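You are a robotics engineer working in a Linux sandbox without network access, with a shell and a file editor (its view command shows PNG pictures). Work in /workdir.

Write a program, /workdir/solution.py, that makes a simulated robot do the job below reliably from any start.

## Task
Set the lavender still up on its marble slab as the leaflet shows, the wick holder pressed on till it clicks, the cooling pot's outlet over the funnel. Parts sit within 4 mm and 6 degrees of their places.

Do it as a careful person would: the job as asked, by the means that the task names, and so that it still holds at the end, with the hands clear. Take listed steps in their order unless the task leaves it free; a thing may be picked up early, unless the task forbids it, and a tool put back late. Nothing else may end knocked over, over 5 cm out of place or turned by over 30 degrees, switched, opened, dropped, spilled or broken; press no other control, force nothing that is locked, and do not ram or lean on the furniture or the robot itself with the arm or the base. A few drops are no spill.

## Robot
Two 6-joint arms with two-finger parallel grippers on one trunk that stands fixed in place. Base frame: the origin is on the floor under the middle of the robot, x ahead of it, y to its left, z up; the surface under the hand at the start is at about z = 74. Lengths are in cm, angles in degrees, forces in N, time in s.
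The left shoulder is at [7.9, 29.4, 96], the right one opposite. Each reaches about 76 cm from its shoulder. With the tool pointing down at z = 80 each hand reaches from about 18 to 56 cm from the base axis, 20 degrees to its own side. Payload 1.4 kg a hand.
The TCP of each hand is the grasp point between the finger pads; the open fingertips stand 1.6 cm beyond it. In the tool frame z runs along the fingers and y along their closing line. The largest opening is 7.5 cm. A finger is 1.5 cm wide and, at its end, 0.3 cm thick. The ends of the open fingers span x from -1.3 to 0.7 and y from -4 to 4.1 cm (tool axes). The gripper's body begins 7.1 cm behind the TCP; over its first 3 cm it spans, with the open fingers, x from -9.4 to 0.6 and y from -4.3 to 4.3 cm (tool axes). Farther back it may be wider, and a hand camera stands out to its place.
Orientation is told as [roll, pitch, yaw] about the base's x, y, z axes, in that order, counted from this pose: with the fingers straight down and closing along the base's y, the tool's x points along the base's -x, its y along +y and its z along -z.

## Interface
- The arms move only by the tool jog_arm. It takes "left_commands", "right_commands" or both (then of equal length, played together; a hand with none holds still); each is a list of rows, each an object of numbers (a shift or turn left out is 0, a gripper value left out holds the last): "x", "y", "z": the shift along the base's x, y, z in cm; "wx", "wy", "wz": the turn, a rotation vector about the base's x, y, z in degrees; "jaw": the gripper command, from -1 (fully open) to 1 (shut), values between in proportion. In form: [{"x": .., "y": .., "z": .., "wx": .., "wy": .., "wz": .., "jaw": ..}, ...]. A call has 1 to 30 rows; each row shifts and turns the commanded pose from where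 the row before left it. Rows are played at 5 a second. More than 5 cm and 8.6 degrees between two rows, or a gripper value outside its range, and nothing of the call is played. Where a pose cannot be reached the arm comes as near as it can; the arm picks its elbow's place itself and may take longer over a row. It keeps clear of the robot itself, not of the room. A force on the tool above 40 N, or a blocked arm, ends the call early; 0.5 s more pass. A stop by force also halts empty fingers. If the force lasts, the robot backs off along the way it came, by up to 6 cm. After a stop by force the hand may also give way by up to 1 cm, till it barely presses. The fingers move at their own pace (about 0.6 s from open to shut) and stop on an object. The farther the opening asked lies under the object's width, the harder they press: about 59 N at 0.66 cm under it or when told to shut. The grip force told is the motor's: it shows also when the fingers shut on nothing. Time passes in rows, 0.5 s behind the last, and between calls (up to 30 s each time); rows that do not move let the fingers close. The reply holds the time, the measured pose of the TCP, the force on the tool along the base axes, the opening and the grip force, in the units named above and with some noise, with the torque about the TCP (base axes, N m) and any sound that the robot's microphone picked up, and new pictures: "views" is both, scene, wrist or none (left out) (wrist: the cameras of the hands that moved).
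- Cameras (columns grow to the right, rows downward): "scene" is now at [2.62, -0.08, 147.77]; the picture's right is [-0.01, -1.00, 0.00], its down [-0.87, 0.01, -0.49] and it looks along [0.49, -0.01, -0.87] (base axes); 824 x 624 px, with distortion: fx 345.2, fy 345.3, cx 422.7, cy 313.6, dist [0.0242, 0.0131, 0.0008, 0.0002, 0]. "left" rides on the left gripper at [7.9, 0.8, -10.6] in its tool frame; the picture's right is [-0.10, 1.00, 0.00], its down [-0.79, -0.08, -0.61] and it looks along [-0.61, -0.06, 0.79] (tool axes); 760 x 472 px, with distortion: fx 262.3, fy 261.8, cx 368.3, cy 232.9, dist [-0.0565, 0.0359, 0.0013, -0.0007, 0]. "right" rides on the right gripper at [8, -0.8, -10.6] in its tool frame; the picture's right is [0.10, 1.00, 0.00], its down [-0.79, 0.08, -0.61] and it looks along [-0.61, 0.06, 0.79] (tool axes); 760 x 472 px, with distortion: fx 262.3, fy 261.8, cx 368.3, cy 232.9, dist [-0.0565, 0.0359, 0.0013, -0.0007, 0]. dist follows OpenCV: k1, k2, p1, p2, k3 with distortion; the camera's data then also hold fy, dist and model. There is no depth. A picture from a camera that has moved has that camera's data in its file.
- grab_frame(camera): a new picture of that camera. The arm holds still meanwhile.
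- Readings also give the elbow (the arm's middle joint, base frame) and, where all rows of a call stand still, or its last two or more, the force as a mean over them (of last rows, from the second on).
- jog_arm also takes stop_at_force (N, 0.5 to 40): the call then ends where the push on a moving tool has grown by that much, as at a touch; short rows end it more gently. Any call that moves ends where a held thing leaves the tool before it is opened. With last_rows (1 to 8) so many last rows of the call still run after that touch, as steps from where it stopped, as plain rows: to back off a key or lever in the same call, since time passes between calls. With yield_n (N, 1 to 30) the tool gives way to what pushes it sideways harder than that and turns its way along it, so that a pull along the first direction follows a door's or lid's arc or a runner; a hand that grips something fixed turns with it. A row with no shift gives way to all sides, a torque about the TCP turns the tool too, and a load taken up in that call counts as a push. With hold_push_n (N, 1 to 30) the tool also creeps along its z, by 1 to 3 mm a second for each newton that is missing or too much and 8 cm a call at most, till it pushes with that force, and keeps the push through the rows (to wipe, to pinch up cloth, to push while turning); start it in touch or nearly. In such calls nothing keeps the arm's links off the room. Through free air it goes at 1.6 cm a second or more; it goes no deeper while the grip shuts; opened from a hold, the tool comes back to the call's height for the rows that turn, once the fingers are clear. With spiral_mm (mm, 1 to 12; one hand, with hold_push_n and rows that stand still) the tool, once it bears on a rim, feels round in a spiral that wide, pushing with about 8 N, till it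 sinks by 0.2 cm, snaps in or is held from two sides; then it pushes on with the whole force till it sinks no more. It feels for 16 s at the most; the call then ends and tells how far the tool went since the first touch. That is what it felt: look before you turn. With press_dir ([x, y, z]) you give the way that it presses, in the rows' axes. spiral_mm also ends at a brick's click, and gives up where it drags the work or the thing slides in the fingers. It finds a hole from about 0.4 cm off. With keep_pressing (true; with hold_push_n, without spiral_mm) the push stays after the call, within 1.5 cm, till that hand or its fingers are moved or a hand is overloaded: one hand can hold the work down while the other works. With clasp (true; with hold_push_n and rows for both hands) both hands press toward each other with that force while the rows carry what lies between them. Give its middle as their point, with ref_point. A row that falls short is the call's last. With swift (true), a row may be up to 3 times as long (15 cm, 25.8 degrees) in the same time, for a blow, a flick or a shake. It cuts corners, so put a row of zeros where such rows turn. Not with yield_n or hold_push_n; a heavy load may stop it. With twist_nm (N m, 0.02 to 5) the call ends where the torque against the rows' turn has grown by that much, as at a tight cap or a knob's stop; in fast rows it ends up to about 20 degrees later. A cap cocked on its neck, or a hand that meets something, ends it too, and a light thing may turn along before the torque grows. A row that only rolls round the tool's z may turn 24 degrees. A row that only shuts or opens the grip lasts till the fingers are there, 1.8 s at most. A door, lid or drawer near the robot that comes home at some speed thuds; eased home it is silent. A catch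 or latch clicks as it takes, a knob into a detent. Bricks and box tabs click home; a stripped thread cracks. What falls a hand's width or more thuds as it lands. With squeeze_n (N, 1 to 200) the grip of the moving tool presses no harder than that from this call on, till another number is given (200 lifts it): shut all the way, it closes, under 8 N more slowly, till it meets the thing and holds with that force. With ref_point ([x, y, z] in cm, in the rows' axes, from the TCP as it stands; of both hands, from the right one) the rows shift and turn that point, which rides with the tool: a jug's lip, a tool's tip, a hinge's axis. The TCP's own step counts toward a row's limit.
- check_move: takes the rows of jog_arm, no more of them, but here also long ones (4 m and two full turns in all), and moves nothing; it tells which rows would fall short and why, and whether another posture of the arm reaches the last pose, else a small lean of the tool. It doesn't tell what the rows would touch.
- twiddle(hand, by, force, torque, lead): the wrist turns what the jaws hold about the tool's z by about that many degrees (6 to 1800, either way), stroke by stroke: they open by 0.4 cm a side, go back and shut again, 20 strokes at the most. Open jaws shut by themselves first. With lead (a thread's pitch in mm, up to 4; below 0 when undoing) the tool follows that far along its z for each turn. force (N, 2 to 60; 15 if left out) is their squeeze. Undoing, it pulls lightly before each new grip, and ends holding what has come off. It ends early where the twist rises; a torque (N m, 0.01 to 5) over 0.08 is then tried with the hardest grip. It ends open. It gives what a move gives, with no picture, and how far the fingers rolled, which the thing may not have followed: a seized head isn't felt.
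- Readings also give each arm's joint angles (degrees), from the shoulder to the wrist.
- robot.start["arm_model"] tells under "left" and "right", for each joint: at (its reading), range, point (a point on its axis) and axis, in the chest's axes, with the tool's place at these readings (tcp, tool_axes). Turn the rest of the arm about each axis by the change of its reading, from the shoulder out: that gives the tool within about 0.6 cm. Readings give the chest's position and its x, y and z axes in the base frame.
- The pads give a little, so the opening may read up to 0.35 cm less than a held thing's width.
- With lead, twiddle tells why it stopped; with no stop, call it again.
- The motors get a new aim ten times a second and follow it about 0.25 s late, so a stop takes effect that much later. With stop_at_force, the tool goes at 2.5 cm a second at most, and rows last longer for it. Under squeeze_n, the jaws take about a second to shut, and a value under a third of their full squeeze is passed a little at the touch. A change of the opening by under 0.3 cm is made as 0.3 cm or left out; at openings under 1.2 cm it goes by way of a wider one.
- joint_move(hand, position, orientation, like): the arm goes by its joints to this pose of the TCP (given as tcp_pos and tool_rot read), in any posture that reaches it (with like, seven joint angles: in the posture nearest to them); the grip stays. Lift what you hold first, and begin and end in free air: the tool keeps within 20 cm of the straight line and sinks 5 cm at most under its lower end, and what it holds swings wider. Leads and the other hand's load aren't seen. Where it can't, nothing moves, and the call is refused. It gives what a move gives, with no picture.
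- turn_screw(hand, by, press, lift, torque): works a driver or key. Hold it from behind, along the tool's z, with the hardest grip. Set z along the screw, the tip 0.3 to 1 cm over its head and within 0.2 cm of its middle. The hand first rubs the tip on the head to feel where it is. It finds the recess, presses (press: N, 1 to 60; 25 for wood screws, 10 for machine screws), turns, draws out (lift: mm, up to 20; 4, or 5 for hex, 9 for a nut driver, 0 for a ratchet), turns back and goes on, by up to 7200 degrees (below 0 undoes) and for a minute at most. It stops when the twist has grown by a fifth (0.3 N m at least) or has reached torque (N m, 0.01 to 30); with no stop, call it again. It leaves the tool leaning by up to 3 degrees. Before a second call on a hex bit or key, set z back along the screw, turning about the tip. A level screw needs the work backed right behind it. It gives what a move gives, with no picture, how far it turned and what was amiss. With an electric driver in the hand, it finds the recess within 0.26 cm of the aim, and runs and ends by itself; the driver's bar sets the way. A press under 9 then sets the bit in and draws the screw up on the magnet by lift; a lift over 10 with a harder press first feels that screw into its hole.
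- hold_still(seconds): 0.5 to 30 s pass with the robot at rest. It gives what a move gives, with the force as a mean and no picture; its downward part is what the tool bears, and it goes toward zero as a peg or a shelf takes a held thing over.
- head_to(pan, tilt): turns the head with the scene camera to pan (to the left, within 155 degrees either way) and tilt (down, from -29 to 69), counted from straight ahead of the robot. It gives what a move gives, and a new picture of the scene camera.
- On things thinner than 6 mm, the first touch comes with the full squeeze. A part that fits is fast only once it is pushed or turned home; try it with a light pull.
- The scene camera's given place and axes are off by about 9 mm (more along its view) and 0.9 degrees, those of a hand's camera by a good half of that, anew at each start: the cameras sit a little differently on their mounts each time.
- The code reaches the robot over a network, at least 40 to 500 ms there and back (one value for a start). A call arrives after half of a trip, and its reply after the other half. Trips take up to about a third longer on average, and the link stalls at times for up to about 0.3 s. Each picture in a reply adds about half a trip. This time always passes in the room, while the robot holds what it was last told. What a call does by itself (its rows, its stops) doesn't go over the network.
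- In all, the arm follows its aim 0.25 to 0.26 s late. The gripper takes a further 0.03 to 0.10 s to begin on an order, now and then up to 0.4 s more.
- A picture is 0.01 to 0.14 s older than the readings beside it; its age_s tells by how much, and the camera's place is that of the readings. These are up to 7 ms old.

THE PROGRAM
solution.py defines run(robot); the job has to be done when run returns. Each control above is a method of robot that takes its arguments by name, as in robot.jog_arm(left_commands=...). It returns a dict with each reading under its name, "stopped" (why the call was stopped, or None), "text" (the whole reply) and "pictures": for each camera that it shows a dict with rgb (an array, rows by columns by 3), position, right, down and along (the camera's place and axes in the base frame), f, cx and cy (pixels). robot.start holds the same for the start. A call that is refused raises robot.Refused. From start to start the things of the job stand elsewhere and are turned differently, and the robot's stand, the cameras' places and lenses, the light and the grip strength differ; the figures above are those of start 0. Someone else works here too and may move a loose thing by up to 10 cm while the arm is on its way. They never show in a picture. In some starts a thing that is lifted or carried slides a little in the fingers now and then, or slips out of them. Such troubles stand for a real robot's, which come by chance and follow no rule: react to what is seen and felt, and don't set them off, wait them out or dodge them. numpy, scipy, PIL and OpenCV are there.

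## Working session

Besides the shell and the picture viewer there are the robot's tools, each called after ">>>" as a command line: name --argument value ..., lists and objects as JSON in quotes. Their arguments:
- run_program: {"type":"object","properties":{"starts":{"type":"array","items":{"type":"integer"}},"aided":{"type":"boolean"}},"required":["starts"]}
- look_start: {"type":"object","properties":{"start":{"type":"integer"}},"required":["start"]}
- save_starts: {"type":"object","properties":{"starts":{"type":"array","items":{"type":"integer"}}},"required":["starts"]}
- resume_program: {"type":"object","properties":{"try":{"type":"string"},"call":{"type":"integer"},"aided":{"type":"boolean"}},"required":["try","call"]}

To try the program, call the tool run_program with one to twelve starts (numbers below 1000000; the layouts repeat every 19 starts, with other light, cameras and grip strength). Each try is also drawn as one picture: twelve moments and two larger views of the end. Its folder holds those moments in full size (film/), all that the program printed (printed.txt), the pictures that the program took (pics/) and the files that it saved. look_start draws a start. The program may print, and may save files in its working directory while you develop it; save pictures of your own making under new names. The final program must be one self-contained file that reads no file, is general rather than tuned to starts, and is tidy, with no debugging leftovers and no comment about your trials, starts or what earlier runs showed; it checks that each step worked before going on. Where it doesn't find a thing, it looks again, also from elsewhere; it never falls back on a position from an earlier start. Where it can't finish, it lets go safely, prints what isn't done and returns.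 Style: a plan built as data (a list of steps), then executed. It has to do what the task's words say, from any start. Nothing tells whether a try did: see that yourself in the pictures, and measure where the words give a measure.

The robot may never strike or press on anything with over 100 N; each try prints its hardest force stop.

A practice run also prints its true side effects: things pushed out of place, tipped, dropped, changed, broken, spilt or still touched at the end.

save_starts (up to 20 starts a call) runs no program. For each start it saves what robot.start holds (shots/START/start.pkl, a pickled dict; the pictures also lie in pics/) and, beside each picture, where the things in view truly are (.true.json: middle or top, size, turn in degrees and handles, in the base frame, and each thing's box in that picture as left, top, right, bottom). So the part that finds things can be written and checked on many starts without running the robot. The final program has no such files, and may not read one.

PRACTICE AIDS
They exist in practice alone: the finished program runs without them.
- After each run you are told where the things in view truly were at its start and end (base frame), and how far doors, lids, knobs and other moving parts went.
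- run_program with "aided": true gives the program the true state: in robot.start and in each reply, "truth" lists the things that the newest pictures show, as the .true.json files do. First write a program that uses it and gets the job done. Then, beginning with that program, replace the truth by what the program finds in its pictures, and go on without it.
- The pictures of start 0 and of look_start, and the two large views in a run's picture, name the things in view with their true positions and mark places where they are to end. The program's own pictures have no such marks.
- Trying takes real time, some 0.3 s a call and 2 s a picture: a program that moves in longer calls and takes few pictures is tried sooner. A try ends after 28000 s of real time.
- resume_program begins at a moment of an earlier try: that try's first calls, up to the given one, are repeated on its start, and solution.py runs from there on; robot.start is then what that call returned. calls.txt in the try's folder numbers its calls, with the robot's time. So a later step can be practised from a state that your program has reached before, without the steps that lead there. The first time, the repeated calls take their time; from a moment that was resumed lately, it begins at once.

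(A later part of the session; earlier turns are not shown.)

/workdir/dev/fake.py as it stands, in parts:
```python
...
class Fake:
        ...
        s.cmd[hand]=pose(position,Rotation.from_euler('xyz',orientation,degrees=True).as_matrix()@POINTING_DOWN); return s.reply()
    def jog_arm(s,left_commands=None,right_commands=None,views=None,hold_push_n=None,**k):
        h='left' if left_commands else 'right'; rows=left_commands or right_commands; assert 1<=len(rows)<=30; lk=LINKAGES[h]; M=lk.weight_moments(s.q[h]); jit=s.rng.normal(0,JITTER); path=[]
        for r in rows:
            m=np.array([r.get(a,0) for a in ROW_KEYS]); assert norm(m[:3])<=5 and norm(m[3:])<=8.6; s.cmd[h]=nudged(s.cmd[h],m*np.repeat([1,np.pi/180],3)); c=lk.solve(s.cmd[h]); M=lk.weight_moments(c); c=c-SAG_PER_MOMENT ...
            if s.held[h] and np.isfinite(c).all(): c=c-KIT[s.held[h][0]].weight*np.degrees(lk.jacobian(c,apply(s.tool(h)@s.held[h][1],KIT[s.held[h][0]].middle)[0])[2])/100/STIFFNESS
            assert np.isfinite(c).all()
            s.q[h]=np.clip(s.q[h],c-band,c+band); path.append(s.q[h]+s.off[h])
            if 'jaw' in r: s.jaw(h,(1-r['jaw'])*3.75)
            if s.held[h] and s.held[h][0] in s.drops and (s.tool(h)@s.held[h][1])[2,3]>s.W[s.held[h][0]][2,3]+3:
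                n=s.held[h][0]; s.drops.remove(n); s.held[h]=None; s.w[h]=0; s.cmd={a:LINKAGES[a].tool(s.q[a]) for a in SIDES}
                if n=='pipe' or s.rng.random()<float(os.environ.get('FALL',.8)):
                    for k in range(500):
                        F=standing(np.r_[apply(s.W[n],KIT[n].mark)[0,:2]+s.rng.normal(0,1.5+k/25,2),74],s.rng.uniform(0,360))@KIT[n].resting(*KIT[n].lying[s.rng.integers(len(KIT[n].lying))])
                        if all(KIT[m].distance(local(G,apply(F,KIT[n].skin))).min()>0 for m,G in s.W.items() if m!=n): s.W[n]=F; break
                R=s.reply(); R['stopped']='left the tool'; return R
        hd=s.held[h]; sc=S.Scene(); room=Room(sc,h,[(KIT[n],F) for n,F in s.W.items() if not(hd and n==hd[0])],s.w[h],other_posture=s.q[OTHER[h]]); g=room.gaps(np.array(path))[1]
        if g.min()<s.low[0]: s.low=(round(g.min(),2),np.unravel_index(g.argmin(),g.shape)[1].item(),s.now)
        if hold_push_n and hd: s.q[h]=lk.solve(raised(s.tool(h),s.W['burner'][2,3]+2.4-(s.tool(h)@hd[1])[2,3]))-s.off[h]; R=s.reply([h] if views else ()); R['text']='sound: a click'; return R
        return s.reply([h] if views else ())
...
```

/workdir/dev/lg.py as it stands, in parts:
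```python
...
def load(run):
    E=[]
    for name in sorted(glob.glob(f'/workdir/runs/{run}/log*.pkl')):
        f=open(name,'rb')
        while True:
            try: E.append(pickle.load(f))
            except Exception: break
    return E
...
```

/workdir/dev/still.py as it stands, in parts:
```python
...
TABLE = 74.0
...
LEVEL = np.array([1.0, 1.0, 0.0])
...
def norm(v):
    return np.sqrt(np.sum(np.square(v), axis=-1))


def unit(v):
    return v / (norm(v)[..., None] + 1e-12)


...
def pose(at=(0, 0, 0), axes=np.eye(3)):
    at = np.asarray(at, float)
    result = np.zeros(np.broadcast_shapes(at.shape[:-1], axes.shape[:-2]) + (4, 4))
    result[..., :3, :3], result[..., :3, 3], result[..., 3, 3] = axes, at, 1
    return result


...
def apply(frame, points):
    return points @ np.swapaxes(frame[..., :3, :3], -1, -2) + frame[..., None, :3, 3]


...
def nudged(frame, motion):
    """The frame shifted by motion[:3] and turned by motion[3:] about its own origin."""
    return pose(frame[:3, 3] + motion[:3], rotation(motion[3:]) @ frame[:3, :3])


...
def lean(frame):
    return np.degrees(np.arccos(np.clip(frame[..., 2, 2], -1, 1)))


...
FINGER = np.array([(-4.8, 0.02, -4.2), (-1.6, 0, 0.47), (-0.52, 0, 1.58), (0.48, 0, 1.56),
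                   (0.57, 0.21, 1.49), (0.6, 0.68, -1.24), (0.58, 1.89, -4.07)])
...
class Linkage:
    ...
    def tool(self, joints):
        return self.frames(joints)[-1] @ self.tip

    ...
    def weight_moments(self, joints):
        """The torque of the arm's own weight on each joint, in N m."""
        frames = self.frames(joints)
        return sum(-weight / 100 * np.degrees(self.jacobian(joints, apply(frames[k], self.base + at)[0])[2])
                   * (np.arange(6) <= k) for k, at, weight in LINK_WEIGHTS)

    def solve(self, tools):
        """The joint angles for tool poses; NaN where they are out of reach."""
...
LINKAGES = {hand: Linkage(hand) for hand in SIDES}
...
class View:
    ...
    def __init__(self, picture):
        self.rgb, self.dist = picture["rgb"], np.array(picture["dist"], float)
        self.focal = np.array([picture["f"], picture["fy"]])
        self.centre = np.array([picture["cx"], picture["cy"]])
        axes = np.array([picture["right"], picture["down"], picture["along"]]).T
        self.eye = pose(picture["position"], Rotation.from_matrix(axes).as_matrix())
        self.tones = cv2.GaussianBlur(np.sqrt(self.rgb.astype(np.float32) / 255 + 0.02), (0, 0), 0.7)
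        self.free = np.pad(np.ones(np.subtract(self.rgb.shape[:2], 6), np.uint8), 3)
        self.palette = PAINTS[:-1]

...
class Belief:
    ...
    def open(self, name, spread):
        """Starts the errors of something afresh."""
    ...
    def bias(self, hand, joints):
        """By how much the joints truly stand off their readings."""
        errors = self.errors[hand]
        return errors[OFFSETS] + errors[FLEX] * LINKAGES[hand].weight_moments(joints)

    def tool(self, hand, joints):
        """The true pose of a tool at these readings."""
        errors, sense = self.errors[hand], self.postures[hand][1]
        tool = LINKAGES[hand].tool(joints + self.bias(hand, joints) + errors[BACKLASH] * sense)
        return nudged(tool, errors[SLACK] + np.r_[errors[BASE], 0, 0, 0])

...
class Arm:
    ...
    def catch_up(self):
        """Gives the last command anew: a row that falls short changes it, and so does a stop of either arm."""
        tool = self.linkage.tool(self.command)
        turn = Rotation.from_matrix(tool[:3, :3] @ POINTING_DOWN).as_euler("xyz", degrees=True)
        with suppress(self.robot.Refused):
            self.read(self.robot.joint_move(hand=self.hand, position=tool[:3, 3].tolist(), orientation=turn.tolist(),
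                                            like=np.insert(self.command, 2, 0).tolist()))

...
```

View /workdir/pics/a.png

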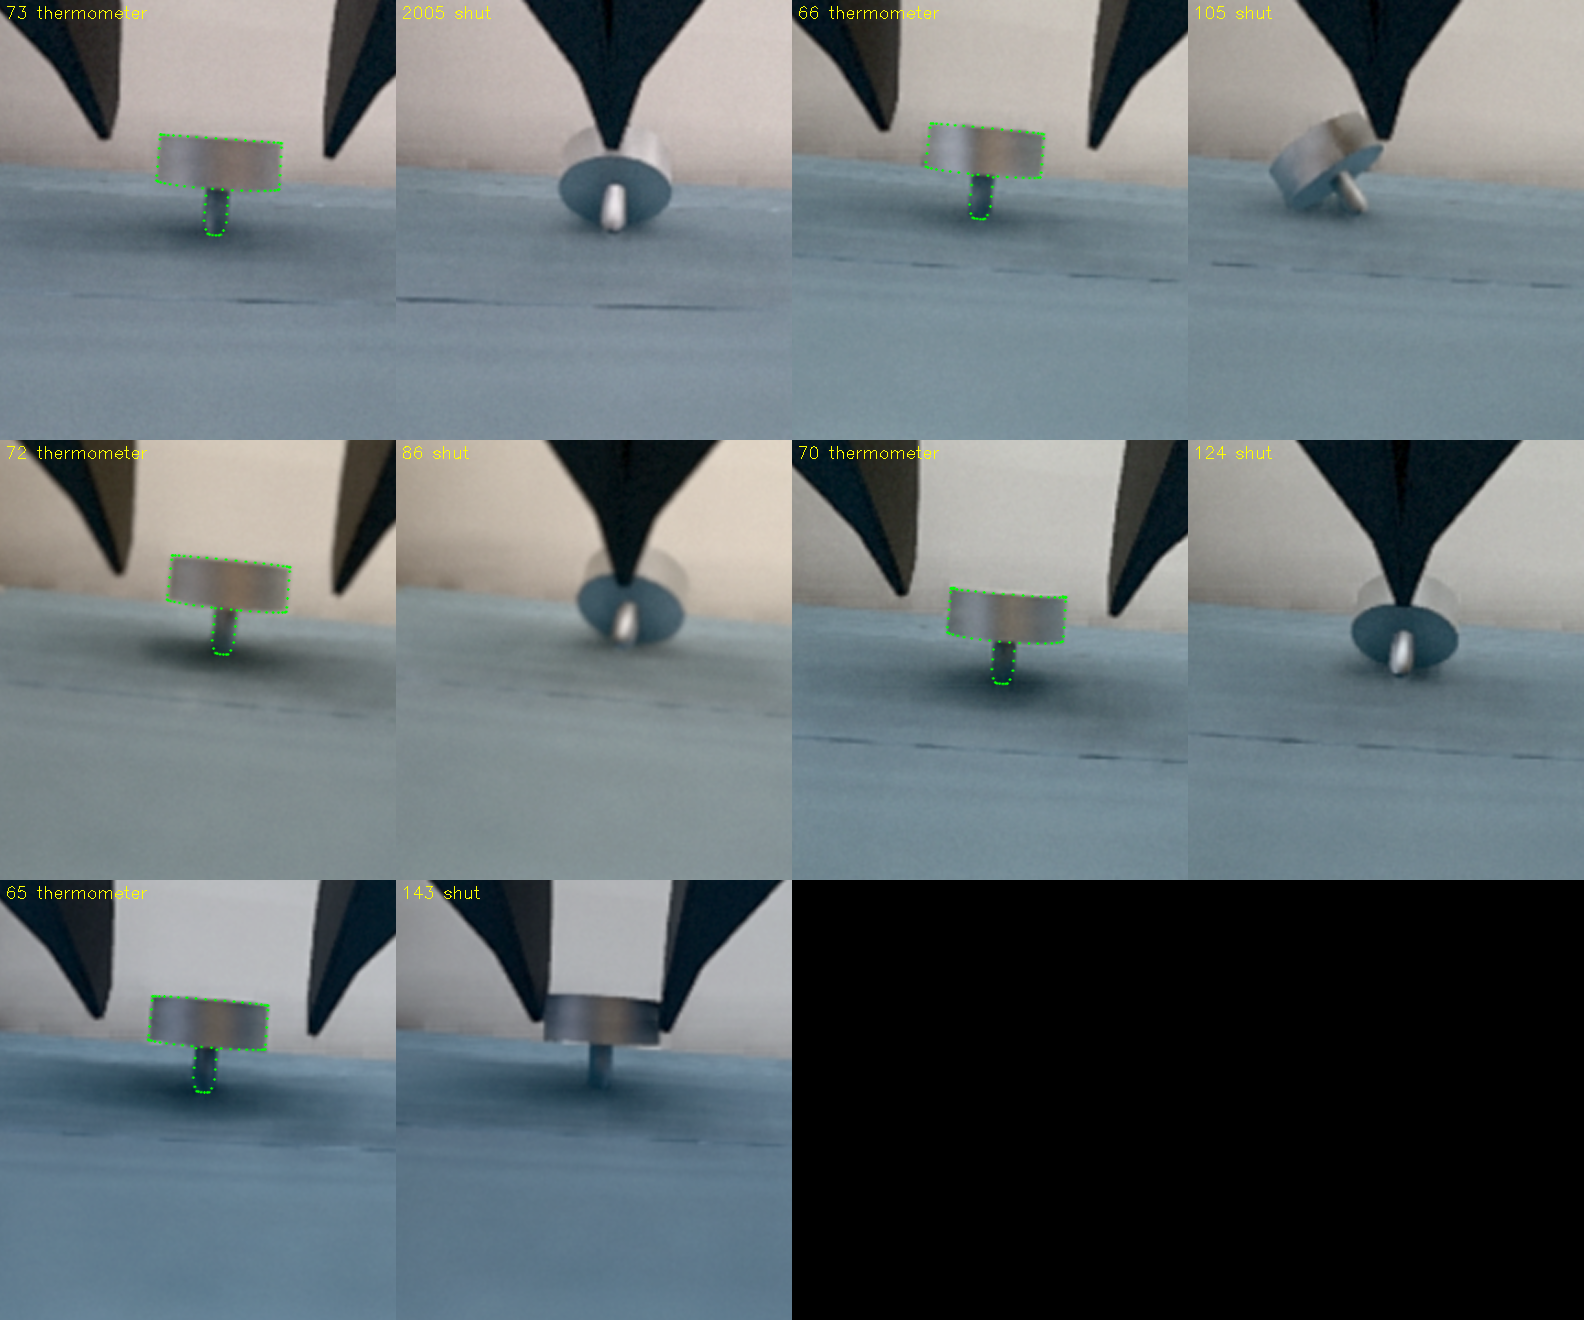

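```bash
cd /workdir/dev; export OMP_NUM_THREADS=1 OPENBLAS_NUM_THREADS=1; sed -n '/"pipe rest": Part/,/weight\|period/p' src/30_kit.py; grep -n "^PITCHES\|^AZIMUTHS" src/*.py; cat > t48.py <<'E'
from lg import *
import still as S
np.set_printoptions(precision=2,suppress=True,linewidth=200)
for run in ['048_start105','048_start2005','048_start86','048_start124','048_start143','048_start162','048_start200','048_start238']+[f'050_start{s}' for s in (2005,105,86,124,143)]:
    E=load(run); F=None
    for e in E:
        if e[0]=='call': F=e[5]['right_ft_force']; z=e[5]['right_tcp_pos'][2]
        if e[0]=='see' and e[2]=='thermometer' and 'line_up' in e[10] and e[3]=='right camera':
            fr=e[8]; eye=fr['right camera']; tool=fr['right']; L=S.LINKAGES['right']
            low=(apply(tool,L.hand[:,:3])[:,2]-L.hand[:,3]).min()
            print(run,e[1],'eye above',round(eye[2,3]-fr['thermometer'][2,3],2),'model low',round(low-TABLE,2),'pitch',round(180-lean(tool),1),'F',F,'eye xy',eye[:2,3], 'dist',round(norm(fr['thermometer'][:2,3]-(6,-30)),2))
E
python t48.py
```

```text
    "pipe rest": Part("wood", [
        Block("wood", (-2.25, -7.02, 0), (15.78, 2.0, 1.76), crease=0.5),
        Lathe("wood", [(0, 1.76), (1.27, 1.76, 0), (1.27, 6.48), (0, 6.48)]),
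    ], [Grip(2.54, 3.8)], period=360, mark=(6.75, -2.5, 1.76)),
src/30_kit.py:5:AZIMUTHS = np.arange(0, 360, 5.0)
src/30_kit.py:6:PITCHES = np.r_[-180:16:15, 25, 35, 42, 47, 50, 52, 54, 55, 56, 58, 59.5, 61, 65, 70, 75:180:15]
048_start105 58 eye above 2.94 model low 1.67 pitch 59.5 F [-7.3, 0.8, 4.9] eye xy [ 63.77 -37.55] dist 72.79
048_start105 62 eye above 2.93 model low 1.68 pitch 59.0 F [-6.0, 0.1, 8.4] eye xy [ 63.54 -37.52] dist 72.75
048_start105 66 eye above 2.92 model low 1.67 pitch 59.0 F [-1.5, -0.4, 1.6] eye xy [ 63.71 -37.52] dist 72.75
048_start105 70 eye above 2.93 model low 1.67 pitch 59.1 F [4.0, -0.5, -1.4] eye xy [ 63.61 -37.52] dist 72.73
048_start105 80 eye above 2.96 model low 1.68 pitch 59.1 F [-6.5, 0.6, 9.1] eye xy [ 63.26 -38.63] dist 72.51
048_start105 84 eye above 2.96 model low 1.68 pitch 59.0 F [-5.5, 1.0, 6.8] eye xy [ 63.28 -38.63] dist 72.51
048_start105 88 eye above 2.96 model low 1.69 pitch 59.0 F [-1.6, 0.0, 9.8] eye xy [ 63.21 -38.61] dist 72.49
048_start105 92 eye above 2.95 model low 1.68 pitch 59.0 F [-5.8, 0.7, 8.3] eye xy [ 63.26 -38.62] dist 72.49
048_start2005 64 eye above 3.05 model low 1.63 pitch 58.5 F [-9.9, 0.2, 8.7] eye xy [ 64.22 -38.27] dist 72.59
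048_start2005 68 eye above 3.05 model low 1.64 pitch 58.5 F [-8.5, 1.3, 8.8] eye xy [ 64.22 -38.25] dist 72.57
048_start2005 72 eye above 3.02 model low 1.6 pitch 58.6 F [-7.6, 1.1, 7.8] eye xy [ 64.23 -38.26] dist 72.56
048_start2005 76 eye above 3.03 model low 1.61 pitch 58.7 F [-3.8, -0.1, 8.0] eye xy [ 64.2  -38.22] dist 72.55
048_start162 66 eye above 2.58 model low 1.79 pitch 58.9 F [-5.2, 0.6, 2.9] eye xy [ 63.96 -35.57] dist 72.77
048_start162 70 eye above 2.56 model low 1.76 pitch 59.3 F [-6.7, -0.1, 7.5] eye xy [ 64.02 -35.67] dist 72.82
048_start162 74 eye above 2.55 model low 1.76 pitch 59.1 F [-6.1, 0.1, 7.4] eye xy [ 64.05 -35.65] dist 72.87
048_start162 78 eye above 2.52 model low 1.74 pitch 58.9 F [-5.4, 0.9, 10.1] eye xy [ 64.03 -35.57] dist 72.87
048_start200 59 eye above 3.08 model low 1.85 pitch 58.2 F [-8.0, 0.8, 7.0] eye xy [ 64.36 -37.05] dist 72.93
048_start200 63 eye above 2.92 model low 1.66 pitch 59.1 F [-6.4, 0.9, 8.5] eye xy [ 64.75 -37.1 ] dist 72.92
048_start200 67 eye above 2.89 model low 1.64 pitch 58.9 F [-1.8, -1.3, 5.9] eye xy [ 64.75 -36.98] dist 72.92
048_start200 71 eye above 2.87 model low 1.62 pitch 59.1 F [5.3, -1.1, -2.4] eye xy [ 64.85 -36.93] dist 72.92
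048_start238 59 eye above 2.84 model low 1.6 pitch 58.4 F [-5.4, 1.1, 8.0] eye xy [ 65.51 -37.59] dist 73.03
048_start238 63 eye above 2.88 model low 1.62 pitch 58.9 F [2.5, -1.0, -1.8] eye xy [ 65.71 -37.58] dist 73.01
048_start238 67 eye above 2.87 model low 1.63 pitch 58.6 F [-9.1, 1.6, 8.0] eye xy [ 65.67 -37.67] dist 73.01
048_start238 71 eye above 2.84 model low 1.6 pitch 58.6 F [-2.6, -0.3, 8.2] eye xy [ 65.58 -37.64] dist 72.99
048_start238 81 eye above 3.13 model low 1.9 pitch 58.4 F [5.1, -1.4, -2.2] eye xy [ 65.96 -38.54] dist 73.2
048_start238 85 eye above 2.88 model low 1.62 pitch 58.8 F [-7.9, 0.7, 4.7] eye xy [ 65.8  -38.59] dist 73.19
048_start238 89 eye above 2.87 model low 1.62 pitch 58.7 F [-4.2, 0.6, 4.6] eye xy [ 65.91 -38.72] dist 73.2
048_start238 93 eye above 2.85 model low 1.61 pitch 58.7 F [-3.5, 0.5, 4.5] eye xy [ 65.9  -38.73] dist 73.21
050_start2005 69 eye above 3.49 model low 2.04 pitch 59.7 F [7.4, -1.1, -1.2] eye xy [ 64.67 -35.72] dist 72.45
050_start2005 73 eye above 2.25 model low 0.85 pitch 58.3 F [6.0, -0.4, -1.6] eye xy [ 64.02 -35.58] dist 72.46
050_start105 62 eye above 1.74 model low 0.51 pitch 57.9 F [-2.0, 0.2, 1.8] eye xy [ 62.8 -37.3] dist 72.44
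050_start105 66 eye above 2.08 model low 0.83 pitch 58.4 F [6.9, -0.9, -4.2] eye xy [ 62.91 -37.5 ] dist 72.45
050_start86 70 eye above 2.03 model low 0.78 pitch 57.6 F [-7.5, 0.6, 2.1] eye xy [ 63.31 -37.51] dist 72.38
050_start86 72 eye above 2.03 model low 0.78 pitch 57.7 F [-3.8, 1.0, 1.9] eye xy [ 63.48 -37.7 ] dist 72.48
050_start124 70 eye above 2.71 model low 0.83 pitch 58.2 F [-6.7, 1.2, 1.9] eye xy [ 62.93 -37.29] dist 72.33
050_start143 65 eye above 1.94 model low 0.52 pitch 58.1 F [-0.6, 0.5, 1.8] eye xy [ 63.38 -36.64] dist 72.61
```

```bash
cd /workdir/dev; export OMP_NUM_THREADS=1 OPENBLAS_NUM_THREADS=1; cat > t49.py <<'E'
from lg import *
import still as S
np.set_printoptions(precision=2,suppress=True,linewidth=220,sign=' ')
for run in [f'050_start{s}' for s in (2005,105,86,124,143)]:
    E=load(run); print(run)
    for e in E:
        if e[0]=='follow' and e[3]['goal'][2]<45:
            d=e[3]; print(e[1],d['stack'][-14:].ljust(14),'q',d['q'][1:4],'step',(d['goal']-d['q0'])[:5],'miss',(d['q']-d['goal'])[:5],'cmd-q',(d['cmd']-d['q'])[:5])
    sc=pickle.loads([e for e in E if e[0]=='see'][-1][5]); print('bias',sc.bias('right',d['q']),'base',sc.errors['right'][S.BASE],'slack',sc.errors['right'][S.SLACK],'lag',d['lag'],'mom',S.LINKAGES['right'].weight_moments(d['q']))
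E
python t49.py
```

```text
050_start2005
57 hold/go/travel q [ 79.71  28.15  13.94] step [  5.38  46.17 -70.19   1.38  24.47] miss [-0.09 -1.4   0.73 -1.7  -0.08] cmd-q [-0.25  3.38 -2.02  0.49  0.94]
60 hold/go/travel q [ 81.63  27.47  15.6 ] step [ 0.02  0.43  0.93  0.26  0.02] miss [ 0.05 -0.16  0.87 -0.14 -0.13] cmd-q [-0.11  2.21 -0.05  1.28  0.34]
63 hold/go/travel q [ 80.79  29.05  15.16] step [ 1.25 -1.34  1.37 -0.6   5.35] miss [ 0.01 -0.46  1.8  -0.77  0.03] cmd-q [ 0.32 -2.46 -0.97 -0.44  0.84]
64 ake_hold/glide q [ 83.52  29.19   9.66] step [ 0.16  2.92  1.45 -5.29 -0.1 ] miss [ 0.02 -0.19 -1.31 -0.21 -0.21] cmd-q [ 0.31  2.23 -0.03 -1.   -0.63]
65 ake_hold/glide q [ 84.24  32.12   8.06] step [ 0.11  0.51  2.67 -1.22  0.51] miss [-0.05  0.21  0.26 -0.39 -0.04] cmd-q [ 0.38  1.83  0.56 -0.82  0.91]
66 d/line_up/trim q [ 82.49  31.47   8.43] step [ 0.   -0.56 -0.33  0.56  0.  ] miss [-0.04 -1.19 -0.32 -0.18  0.03] cmd-q [ 0.12 -1.72 -1.01  1.32  0.19]
67 d/line_up/trim q [ 84.29  32.75   7.47] step [ 0.    1.37  1.06 -0.28  0.  ] miss [-0.01  0.44  0.22 -0.69 -0.07] cmd-q [ 0.09  1.6   0.6  -0.52  0.28]
68 d/line_up/trim q [ 83.08  30.6    8.81] step [ 0.   -0.63 -0.95  1.16  0.  ] miss [-0.05 -0.58 -1.2   0.18 -0.05] cmd-q [ 0.14 -2.33 -0.14  0.96  0.27]
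70 d/line_up/trim q [ 83.6   34.04   7.17] step [ 0.    0.52  2.53 -1.04  0.  ] miss [ 0.01  0.01  0.91 -0.61  0.02] cmd-q [ 0.07  2.03 -0.09 -0.6   0.19]
71 d/line_up/trim q [ 84.8   31.57   8.53] step [ 0.    0.19 -1.72  1.17  0.  ] miss [-0.06  1.01 -0.75  0.19 -0.1 ] cmd-q [ 0.14  1.04 -0.58  0.95  0.32]
72 d/line_up/trim q [ 83.06  33.3    7.45] step [ 0.   -1.33  1.1  -0.47  0.  ] miss [ 0.04 -0.4   0.63 -0.61  0.16] cmd-q [ 0.05 -2.5   0.19 -0.6   0.06]
77 raw/lift/glide q [ 75.44  30.42  17.55] step [-0.   -6.88 -3.6  10.49  0.  ] miss [-0.07 -1.15  1.73 -0.99 -0.04] cmd-q [ 0.15 -1.75 -3.08  2.13  0.26]
bias [ 0.72 -0.18  0.21 -2.16 -1.31 -0.42] base [-0.17 -0.05  0.08] slack [ 0.01  0.03  0.02 -0.   -0.    0.  ] lag [ 0.33  0.46  0.57  1.    0.87  0.78] mom [ 0.   14.82  6.54  1.38 -0.03 -0.  ]
050_start105
56 hold/go/travel q [ 79.77  28.04  16.29] step [  5.3   45.88 -69.05   1.08  22.69] miss [-0.09 -0.37 -1.28  1.64 -0.26] cmd-q [ 0.42  2.36 -0.06 -0.48  1.18]
59 hold/go/travel q [ 78.98  30.62  14.33] step [ 1.23 -0.41  2.45 -2.18  5.4 ] miss [ 0.1  -0.87  0.56 -0.02  0.04] cmd-q [ 0.24 -2.02  0.21 -1.21  0.91]
60 ake_hold/glide q [ 82.99  31.13   9.11] step [-0.12  4.06  1.41 -5.45 -0.06] miss [-0.16 -0.05 -0.9   0.23  0.02] cmd-q [-0.18  2.08 -0.31 -1.45 -0.18]
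61 ake_hold/glide q [ 83.76  32.76   7.6 ] step [-0.11  1.11  0.74 -0.99 -0.12] miss [ 0.04 -0.34  0.89 -0.53 -0.2 ] cmd-q [-0.39  2.37 -0.19 -0.7  -0.75]
63 d/line_up/trim q [ 84.82  30.95   8.59] step [ 0.    0.39 -1.05  0.89  0.65] miss [ 0.02  0.3  -0.39 -0.01 -0.07] cmd-q [-0.1   1.73 -0.83  1.17  1.02]
64 d/line_up/trim q [ 84.47  31.29   8.28] step [ 0.   -0.88  0.96 -0.46  0.  ] miss [ 0.03  0.53 -0.61  0.16 -0.03] cmd-q [-0.12 -3.43  1.31 -1.39  0.26]
65 d/line_up/trim q [ 83.63  32.36   7.63] step [ 0.   -0.86  0.82 -0.26  0.  ] miss [-0.03  0.01  0.25 -0.38 -0.03] cmd-q [-0.05 -2.91  0.45 -0.85  0.26]
70 raw/lift/glide q [ 75.94  28.78  17.59] step [ 0.   -7.   -3.37 10.37  0.  ] miss [ 0.01 -0.86  0.32 -0.67  0.02] cmd-q [-0.1  -2.03 -1.56  1.83  0.22]
72 hold/go/travel q [ 81.21  26.43  14.99] step [ 0.01  5.   -0.32 -2.73 -0.17] miss [ 0.09 -0.06 -0.79 -0.59  0.03] cmd-q [-0.16  2.1  -0.44 -0.64 -0.97]
bias [-0.2  -0.41  0.73 -2.36 -1.33 -0.5 ] base [-0.23 -0.17  0.13] slack [-0.   -0.01  0.01  0.   -0.   -0.  ] lag [ 0.34  0.45  0.45  1.02  0.94  0.73] mom [ 0.   15.    6.55  1.39 -0.02  0.  ]
050_start86
64 hold/go/travel q [ 81.43  24.67  18.44] step [  6.54  54.86 -58.6  -16.45  29.57] miss [-0.16 -0.15 -0.47 -0.69 -0.08] cmd-q [ 0.41  2.1   0.33 -0.58  0.98]
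67 hold/go/travel q [ 78.51  32.6   12.9 ] step [-0.8  -1.45  4.84 -4.43 -4.97] miss [ 0.04 -1.31  2.01 -0.5  -0.19] cmd-q [-0.31 -1.52 -1.36 -0.72 -0.72]
68 ake_hold/glide q [ 83.64  31.17   8.79] step [-0.35  5.14 -1.37 -4.06 -0.01] miss [ 0.08 -0.01 -0.05 -0.05  0.04] cmd-q [-0.35  1.98 -1.05 -1.1  -0.26]
69 ake_hold/glide q [ 86.09  27.96  10.35] step [-0.12  2.42 -2.91  0.72 -0.31] miss [ 0.1   0.03 -0.3   0.84  0.07] cmd-q [-0.37  1.94 -0.8   0.24 -0.95]
71 d/line_up/trim q [ 87.45  25.27  11.57] step [ 0.    1.11 -2.14  0.62  0.  ] miss [ 0.04  0.22 -0.51  0.59  0.13] cmd-q [-0.11  1.75 -0.27  0.49 -0.35]
bias [ 0.23 -0.91  1.71 -2.62 -1.18 -0.5 ] base [-0.57 -0.25  0.26] slack [-0.03 -0.01  0.06 -0.   -0.   -0.  ] lag [ 0.27  0.38  0.33  0.94  0.88  0.79] mom [  0.    15.02   6.48   1.37   0.     0.  ]
050_start124
59 hold/go/travel q [ 80.21  27.4   14.39] step [  5.62  44.14 -64.83  -1.28  23.93] miss [-0.04  1.22 -4.36  1.33  0.01] cmd-q [ 0.38  0.77  3.06 -2.55  0.93]
62 hold/go/travel q [ 81.85  25.08  15.83] step [ 1.12  1.31 -1.11  1.13  5.3 ] miss [ 0.06  0.29 -2.09  0.62 -0.17] cmd-q [ 0.29  1.65  0.85  0.53  1.1 ]
65 hold/go/travel q [ 79.76  31.16  13.28] step [-1.27 -1.16  2.6  -0.68 -5.1 ] miss [ 0.07 -0.98  2.65 -1.49 -0.09] cmd-q [-0.42 -1.83 -1.94  0.27 -0.86]
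66 ake_hold/glide q [ 84.56  27.54  10.4 ] step [-0.35  3.75  0.06 -4.21 -0.08] miss [-0.02  1.05 -3.68  1.33 -0.39] cmd-q [-0.33  0.89  2.51 -2.55 -0.56]
67 ake_hold/glide q [ 83.81  31.81   7.98] step [ 0.02 -0.07  3.61 -2.1   0.39] miss [ 0.05 -0.69  0.66 -0.32  0.37] cmd-q [-0.1   1.54 -0.01 -0.9   0.57]
68 d/line_up/trim q [ 83.92  31.65   8.12] step [ 0.    0.89 -0.7   0.46  0.  ] miss [-0.05 -0.78  0.54 -0.32 -0.19] cmd-q [-0.    2.72 -1.71  1.47  0.43]
69 d/line_up/trim q [ 84.23  31.44   8.24] step [ 0.    0.91 -0.66  0.3   0.  ] miss [-0.02 -0.6   0.45 -0.18 -0.02] cmd-q [-0.03  2.54 -1.62  1.33  0.25]
73 raw/lift/glide q [ 77.26  27.88  18.36] step [ 0.   -6.91 -3.54 10.45  0.  ] miss [ 0.05 -0.44  0.59 -0.55 -0.05] cmd-q [-0.1  -2.36 -1.77  1.7   0.29]
bias [ 0.31 -0.74  1.02 -2.15 -1.37 -0.82] base [-0.37 -0.02  0.01] slack [-0.   -0.    0.03  0.   -0.   -0.  ] lag [ 0.34  0.36  0.4   1.    0.94  0.81] mom [ 0.   14.88  6.54  1.38 -0.   -0.  ]
050_start143
59 hold/go/travel q [ 82.69  24.21  18.29] step [  5.81  46.1  -70.01   1.51  24.87] miss [-0.13  1.49 -3.25  2.9   0.05] cmd-q [ 0.46  0.6   1.93 -1.82  0.89]
62 hold/go/travel q [ 81.24  27.27  16.25] step [ 1.31 -1.25  2.33 -2.28  5.15] miss [ 0.04  0.17 -0.28  0.67 -0.19] cmd-q [ 0.3  -3.07  1.02 -1.81  1.12]
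63 ake_hold/glide q [ 83.86  28.91   9.62] step [-0.03  2.96  2.3  -6.02  0.19] miss [-0.04 -0.34 -0.67 -0.61  0.37] cmd-q [ 0.07  2.37 -0.62 -0.59  0.58]
64 ake_hold/glide q [ 84.07  32.38   7.71] step [-0.14  0.46  2.53 -1.21 -0.5 ] miss [-0.1  -0.25  0.94 -0.7  -0.01] cmd-q [-0.24  2.28 -0.18 -0.5  -0.94]
68 lift/glide     q [ 79.15  29.71  14.19] step [ 0.   -5.75  0.25  5.5   0.  ] miss [ 0.07  0.7  -2.82  0.92  0.1 ] cmd-q [-0.16 -3.58  1.53  0.22 -0.34]
73 hold/go/travel q [ 82.73  22.96  16.32] step [ 35.89  73.66 -64.29 -65.49   0.  ] miss [ 0.19  1.61 -4.64  1.03 -0.29] cmd-q [ 0.18  0.44  3.3  -2.21  0.08]
bias [ 0.27 -0.26  0.35 -2.07 -1.29 -0.43] base [-0.12 -0.27  0.1 ] slack [ 0.  0.  0. -0. -0.  0.] lag [ 0.37  0.47  0.57  0.96  0.93  0.74] mom [  0.    15.05   6.56   1.4    0.     0.  ]
```

```bash
cd /workdir/dev; export OMP_NUM_THREADS=1 OPENBLAS_NUM_THREADS=1; cat > t50.py <<'E'
from lg import *
import still as S
np.set_printoptions(precision=2,suppress=True,linewidth=220,sign=' ')
L=S.LINKAGES['right']
for run in [f'050_start{s}' for s in (124,143,2005)]:
    E=load(run); print(run); cmd=None
    for e in E:
        if e[0]=='call':
            r=e[5]; k=e[4]
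            if e[3]=='joint_move' and k['hand']=='right': cmd=pose(k['position'],Rotation.from_euler('xyz',k['orientation'],degrees=True).as_matrix()@S.POINTING_DOWN)
            for row in k.get('right_commands',[]):
                if cmd is not None: cmd=nudged(cmd,np.array([row.get(a,0) for a in S.ROW_KEYS])*np.repeat([1,np.pi/180],3))
            j=np.delete(r['right_joint angles'],2) if 'right_joint angles' in r else None
            if j is not None and j[2]<45:
                T=pose(r['right_tcp_pos'],Rotation.from_euler('xyz',r['right_tool_rot'],degrees=True).as_matrix()@S.POINTING_DOWN); q=L.solve(T)
                extra=[l for l in r['text'].split('\n') if 'reach' in l or 'stopped' in l]
                print(e[1],e[9][-16:].ljust(16),'read',j[1:4],'mine-read',(q-j)[1:4],'cmd-read',(L.solve(cmd)-j)[1:4],extra)
E
python t50.py
```

```text
050_start124
59 e_hold/go/travel read [ 80.4  27.1  14.5] mine-read [-0.19  0.3  -0.11] cmd-read [ 0.58  3.36 -2.66] []
60 draw/set_opening read [ 80.4  27.1  14.5] mine-read [-0.28  0.57 -0.29] cmd-read [ 0.58  3.36 -2.66] []
61 hold/go/catch_up read [ 80.2  28.3  14. ] mine-read [ 0.04 -0.02  0.08] cmd-read [ 0.78  2.16 -2.16] []
62 e_hold/go/travel read [ 81.7  25.4  15.6] mine-read [ 0.15 -0.32  0.23] cmd-read [ 1.8   0.53  0.76] []
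63 draw/set_opening read [ 81.7  25.4  15.6] mine-read [ 0.05 -0.04  0.04] cmd-read [ 1.8   0.53  0.76] []
64 hold/go/catch_up read [ 82.   25.7  15.7] mine-read [-0.1   0.21 -0.25] cmd-read [ 1.5   0.23  0.66] []
65 e_hold/go/travel read [ 79.8  31.1  13.3] mine-read [-0.04  0.06 -0.02] cmd-read [-1.87 -1.88  0.25] []
66 take_hold/glide  read [ 84.8  27.1  10.7] mine-read [-0.24  0.44 -0.3 ] cmd-read [ 0.66  2.95 -2.85] []
67 take_hold/glide  read [ 83.6  32.2   7.8] mine-read [ 0.21 -0.39  0.18] cmd-read [ 1.75 -0.4  -0.72] []
68 old/line_up/trim read [ 83.9  31.7   8.1] mine-read [ 0.02 -0.05  0.02] cmd-read [ 2.74 -1.76  1.49] []
69 old/line_up/trim read [ 84.2  31.5   8.2] mine-read [ 0.03 -0.06  0.04] cmd-read [ 2.57 -1.68  1.36] []
70 old/line_up/look read [ 84.2  31.5   8.2] mine-read [-0.02  0.06 -0.04] cmd-read [ 2.57 -1.68  1.36] []
71 hold/set_opening read [ 84.6  30.8   8.5] mine-read [-0.11  0.21 -0.1 ] cmd-read [ 2.17 -0.98  1.06] []
72 draw/set_opening read [ 84.6  30.7   8.6] mine-read [ 0.01  0.13 -0.14] cmd-read [ 2.17 -0.88  0.96] []
73 hdraw/lift/glide read [ 77.3  27.7  18.4] mine-read [-0.04  0.18 -0.04] cmd-read [-2.4  -1.59  1.65] []
050_start143
59 e_hold/go/travel read [ 82.7  24.3  18.3] mine-read [-0.01 -0.09 -0.01] cmd-read [ 0.59  1.85 -1.83] []
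60 draw/set_opening read [ 82.7  24.3  18.2] mine-read [-0.02 -0.    0.02] cmd-read [ 0.59  1.85 -1.73] []
61 hold/go/catch_up read [ 82.3  25.3  17.8] mine-read [ 0.02 -0.08  0.06] cmd-read [ 0.99  0.85 -1.33] []
62 e_hold/go/travel read [ 81.2  27.5  16. ] mine-read [ 0.04 -0.23  0.25] cmd-read [-3.03  0.78 -1.57] []
63 take_hold/glide  read [ 83.7  29.2   9.4] mine-read [ 0.16 -0.29  0.22] cmd-read [ 2.53 -0.91 -0.38] []
64 take_hold/glide  read [ 84.1  32.4   7.7] mine-read [-0.03 -0.02  0.01] cmd-read [ 2.25 -0.2  -0.5 ] []
65 old/line_up/look read [ 84.1  32.4   7.7] mine-read [-0.06  0.08 -0.07] cmd-read [ 2.25 -0.2  -0.5 ] []
66 hold/set_opening read [ 84.6  31.6   8.1] mine-read [-0.16  0.13 -0.03] cmd-read [ 1.75  0.6  -0.9 ] []
67 set_opening      read [ 84.3  32.2   7.7] mine-read [-0.1   0.07  0.07] cmd-read [ 2.05 -0.   -0.5 ] []
68 lift/glide       read [ 78.9  30.2  13.9] mine-read [ 0.25 -0.49  0.29] cmd-read [-3.33  1.04  0.51] []
69 park/go/catch_up read [ 79.1  29.8  14.3] mine-read [ 0.08 -0.17  0.03] cmd-read [-3.53  1.44  0.11] []
72 e_hold/go/travel read [ 82.4  22.6  16. ] mine-read [-0.16  0.33 -0.16] cmd-read [ 0.77  3.65 -1.89] []
73 e_hold/go/travel read [ 82.5  23.5  16. ] mine-read [ 0.23 -0.54  0.32] cmd-read [ 0.67  2.75 -1.89] []
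74 draw/set_opening read [ 82.5  23.5  16. ] mine-read [ 0.09 -0.2   0.11] cmd-read [ 0.67  2.75 -1.89] []
050_start2005
57 e_hold/go/travel read [ 79.8  27.9  14.1] mine-read [-0.09  0.25 -0.16] cmd-read [ 3.3  -1.77  0.33] []
58 draw/set_opening read [ 79.8  28.   14.1] mine-read [ 0.1  -0.2   0.09] cmd-read [ 3.3  -1.87  0.33] []
59 hold/go/catch_up read [ 81.3  25.8  15.4] mine-read [ 0.06 -0.14  0.08] cmd-read [ 1.8   0.33 -0.97] []
60 e_hold/go/travel read [ 81.6  27.5  15.6] mine-read [ 0.03 -0.03  0.  ] cmd-read [ 2.24 -0.08  1.28] []
61 draw/set_opening read [ 81.6  27.5  15.6] mine-read [ 0.22 -0.39  0.27] cmd-read [ 2.24 -0.08  1.28] []
62 hold/go/catch_up read [ 82.5  26.   16.5] mine-read [ 0.09 -0.12  0.03] cmd-read [ 1.34  1.42  0.38] []
63 e_hold/go/travel read [ 80.8  29.1  15.1] mine-read [-0.01 -0.05  0.06] cmd-read [-2.47 -1.02 -0.37] []
64 take_hold/glide  read [ 83.6  28.9   9.8] mine-read [-0.08  0.29 -0.14] cmd-read [ 2.15  0.26 -1.14] []
65 take_hold/glide  read [ 84.3  32.    8.1] mine-read [-0.06  0.12 -0.04] cmd-read [ 1.77  0.68 -0.87] []
66 old/line_up/trim read [ 82.4  31.7   8.3] mine-read [ 0.09 -0.23  0.13] cmd-read [-1.63 -1.24  1.45] []
67 old/line_up/trim read [ 84.2  32.9   7.4] mine-read [ 0.09 -0.15  0.07] cmd-read [ 1.69  0.45 -0.45] []
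68 old/line_up/trim read [ 83.1  30.5   8.9] mine-read [-0.02  0.1  -0.09] cmd-read [-2.35 -0.03  0.87] []
69 old/line_up/look read [ 83.1  30.5   8.9] mine-read [-0.03  0.11 -0.08] cmd-read [-2.35 -0.03  0.87] []
70 old/line_up/trim read [ 83.7  33.8   7.3] mine-read [-0.1   0.24 -0.13] cmd-read [ 1.93  0.15 -0.73] []
71 old/line_up/trim read [ 84.7  31.7   8.4] mine-read [ 0.1  -0.13  0.13] cmd-read [ 1.14 -0.72  1.08] []
72 old/line_up/trim read [ 83.2  33.1   7.6] mine-read [-0.14  0.2  -0.15] cmd-read [-2.64  0.39 -0.75] []
73 old/line_up/look read [ 83.1  33.1   7.6] mine-read [-0.03  0.14 -0.1 ] cmd-read [-2.54  0.39 -0.75] []
74 hold/set_opening read [ 82.9  33.5   7.4] mine-read [-0.08  0.14 -0.14] cmd-read [-2.34 -0.01 -0.55] []
75 draw/set_opening read [ 83.1  33.1   7.7] mine-read [ 0.05 -0.02 -0.02] cmd-read [-2.54  0.39 -0.85] ['right hand out of reach, approached as far as the arm can: row 1 (row 1: the arm is stretched; short by 0.0 cm and 3.0 degrees)']
76 opening/catch_up read [ 83.3  32.7   7.8] mine-read [ 0.17 -0.41  0.25] cmd-read [-2.74  0.79 -0.95] []
77 hdraw/lift/glide read [ 75.5  30.4  17.5] mine-read [-0.06  0.02  0.05] cmd-read [-1.81 -3.06  2.18] []
```

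```bash
cd /workdir/dev; export OMP_NUM_THREADS=1 OPENBLAS_NUM_THREADS=1; python - <<'E'
import pickle,glob
s=pickle.load(open(sorted(glob.glob('/workdir/shots/*/start.pkl'))[0],'rb'))
print([ (j['range']) for j in s['arm_model']['right']['joints']] if 'joints' in s['arm_model']['right'] else s['arm_model']['right'])
E
cat > t51.py <<'E'
from lg import *
import still as S,os
np.set_printoptions(precision=2,suppress=True,linewidth=220,sign=' ')
L=S.LINKAGES['right']
for d in sorted(glob.glob('/workdir/runs/0[345]*_start*')):
    run=os.path.basename(d)
    if int(run.split('start')[1])%19!=10 or not glob.glob(d+'/log*.pkl'): continue
    try: E=load(run)
    except Exception as x: print(run,x); continue
    sc=None
    for i,e in enumerate(E):
        if e[0]=='see': last=e
        if e[0]=='follow' and e[3]['h']=='right': fol=e[3]
        if e[0]=='call' and e[2]=='thermometer' and e[4].get('squeeze_n')==22:
            try:
                sc=pickle.loads(last[5]); T=last[8]['right']; F=last[8]['thermometer']
            except Exception as x: print(run,x); continue
            r=e[5]; rd=lambda r: L.solve(pose(r['right_tcp_pos'],Rotation.from_euler('xyz',r['right_tool_rot'],degrees=True).as_matrix()@S.POINTING_DOWN))
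            q0=sc.postures['right'][0]; q=rd(r); tool=T@np.linalg.inv(sc.tool('right',q0))@sc.tool('right',q)
            c=apply(tool,S.FINGER[[3,2]]*(1,0,1))-F[:3,3]; u=unit(tool[:3,2]*LEVEL)
            low=(apply(tool,L.hand[:,:3])[:,2]-L.hand[:,3]).min()-F[2,3]
            print(run,e[1],'lower',np.array([c[0]@u,c[0,2]]),'upper',np.array([c[1]@u,c[1,2]]),'side',round(c[0]@tool[:3,1],2),'pitch',round(180-lean(tool),1),'clear',round(low,2),'elbow',round(q[2],1),'lean',round(lean(F)),'dist',round(norm(F[:2,3]-(6,-30)),1),'w',r['right_gripper_width'])
E
python t51.py
```

```text
{'at': [-32.6, 5.72, 0.0, 90.75, 84.29, 90.22, -31.84], 'range': [[-148.0, 173.0], [-88.0, 118.0], [0.0, 0.0], [2.0, 175.0], [-88.0, 88.0], [2.0, 178.0], [-118.0, 118.0]], 'point': [[6.0, -30.0, -4.09], [7.69, -31.08, 0.0], [7.69, -31.08, 0.0], [9.9, -32.49, 26.27], [30.98, -45.97, 29.47], [34.22, -48.05, 22.02], [30.85, -45.91, 18.54]], 'axis': [[0.0, 0.0, 1.0], [0.5388, 0.8424, 0.0], [0.0, 0.0, 0.0], [0.5388, 0.8424, 0.0], [0.5388, 0.8424, 0.0], [-0.8423, 0.5388, 0.0132], [-0.0133, 0.0039, -0.9999]], 'slides': [False, False, False, False, False, False, False], 'tcp': [26.28, -45.8, 5.5], 'tool_axes': [[-0.9998, 0.0132, 0.0133], [0.0132, 0.9999, 0.0037], [-0.0133, 0.0039, -0.9999]]}
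039_start67 303 lower [-0.2   1.67] upper [ 0.32  2.51] side 0.14 pitch 59.2 clear 0.11 elbow 31.2 lean 0 dist 72.2 w 2.92
044_start105 320 lower [-0.11  2.2 ] upper [ 0.42  3.05] side -0.5 pitch 59.5 clear 0.56 elbow 31.7 lean 0 dist 72.1 w 2.88
047_start2005 49 lower [-0.06  2.02] upper [ 0.47  2.86] side -0.05 pitch 59.1 clear 0.47 elbow 26.1 lean 0 dist 72.5 w 2.89
050_start105 67 lower [-0.58  2.23] upper [-0.04  3.07] side -0.08 pitch 58.5 clear 0.88 elbow 31.9 lean 0 dist 72.5 w 0.0
050_start124 71 lower [-0.65  2.06] upper [-0.1  2.9] side 0.01 pitch 58.2 clear 0.79 elbow 31.0 lean 0 dist 72.3 w 0.0
050_start143 66 lower [-0.75  1.7 ] upper [-0.2   2.54] side 0.07 pitch 58.0 clear 0.49 elbow 31.7 lean 0 dist 72.6 w 2.87
050_start2005 74 lower [-0.67  2.24] upper [-0.13  3.08] side 0.14 pitch 58.4 clear 0.9 elbow 33.6 lean 0 dist 72.5 w 0.0
050_start86 73 lower [-0.85  1.86] upper [-0.3   2.69] side -0.06 pitch 57.7 clear 0.73 elbow 25.2 lean 0 dist 72.5 w 0.0
```

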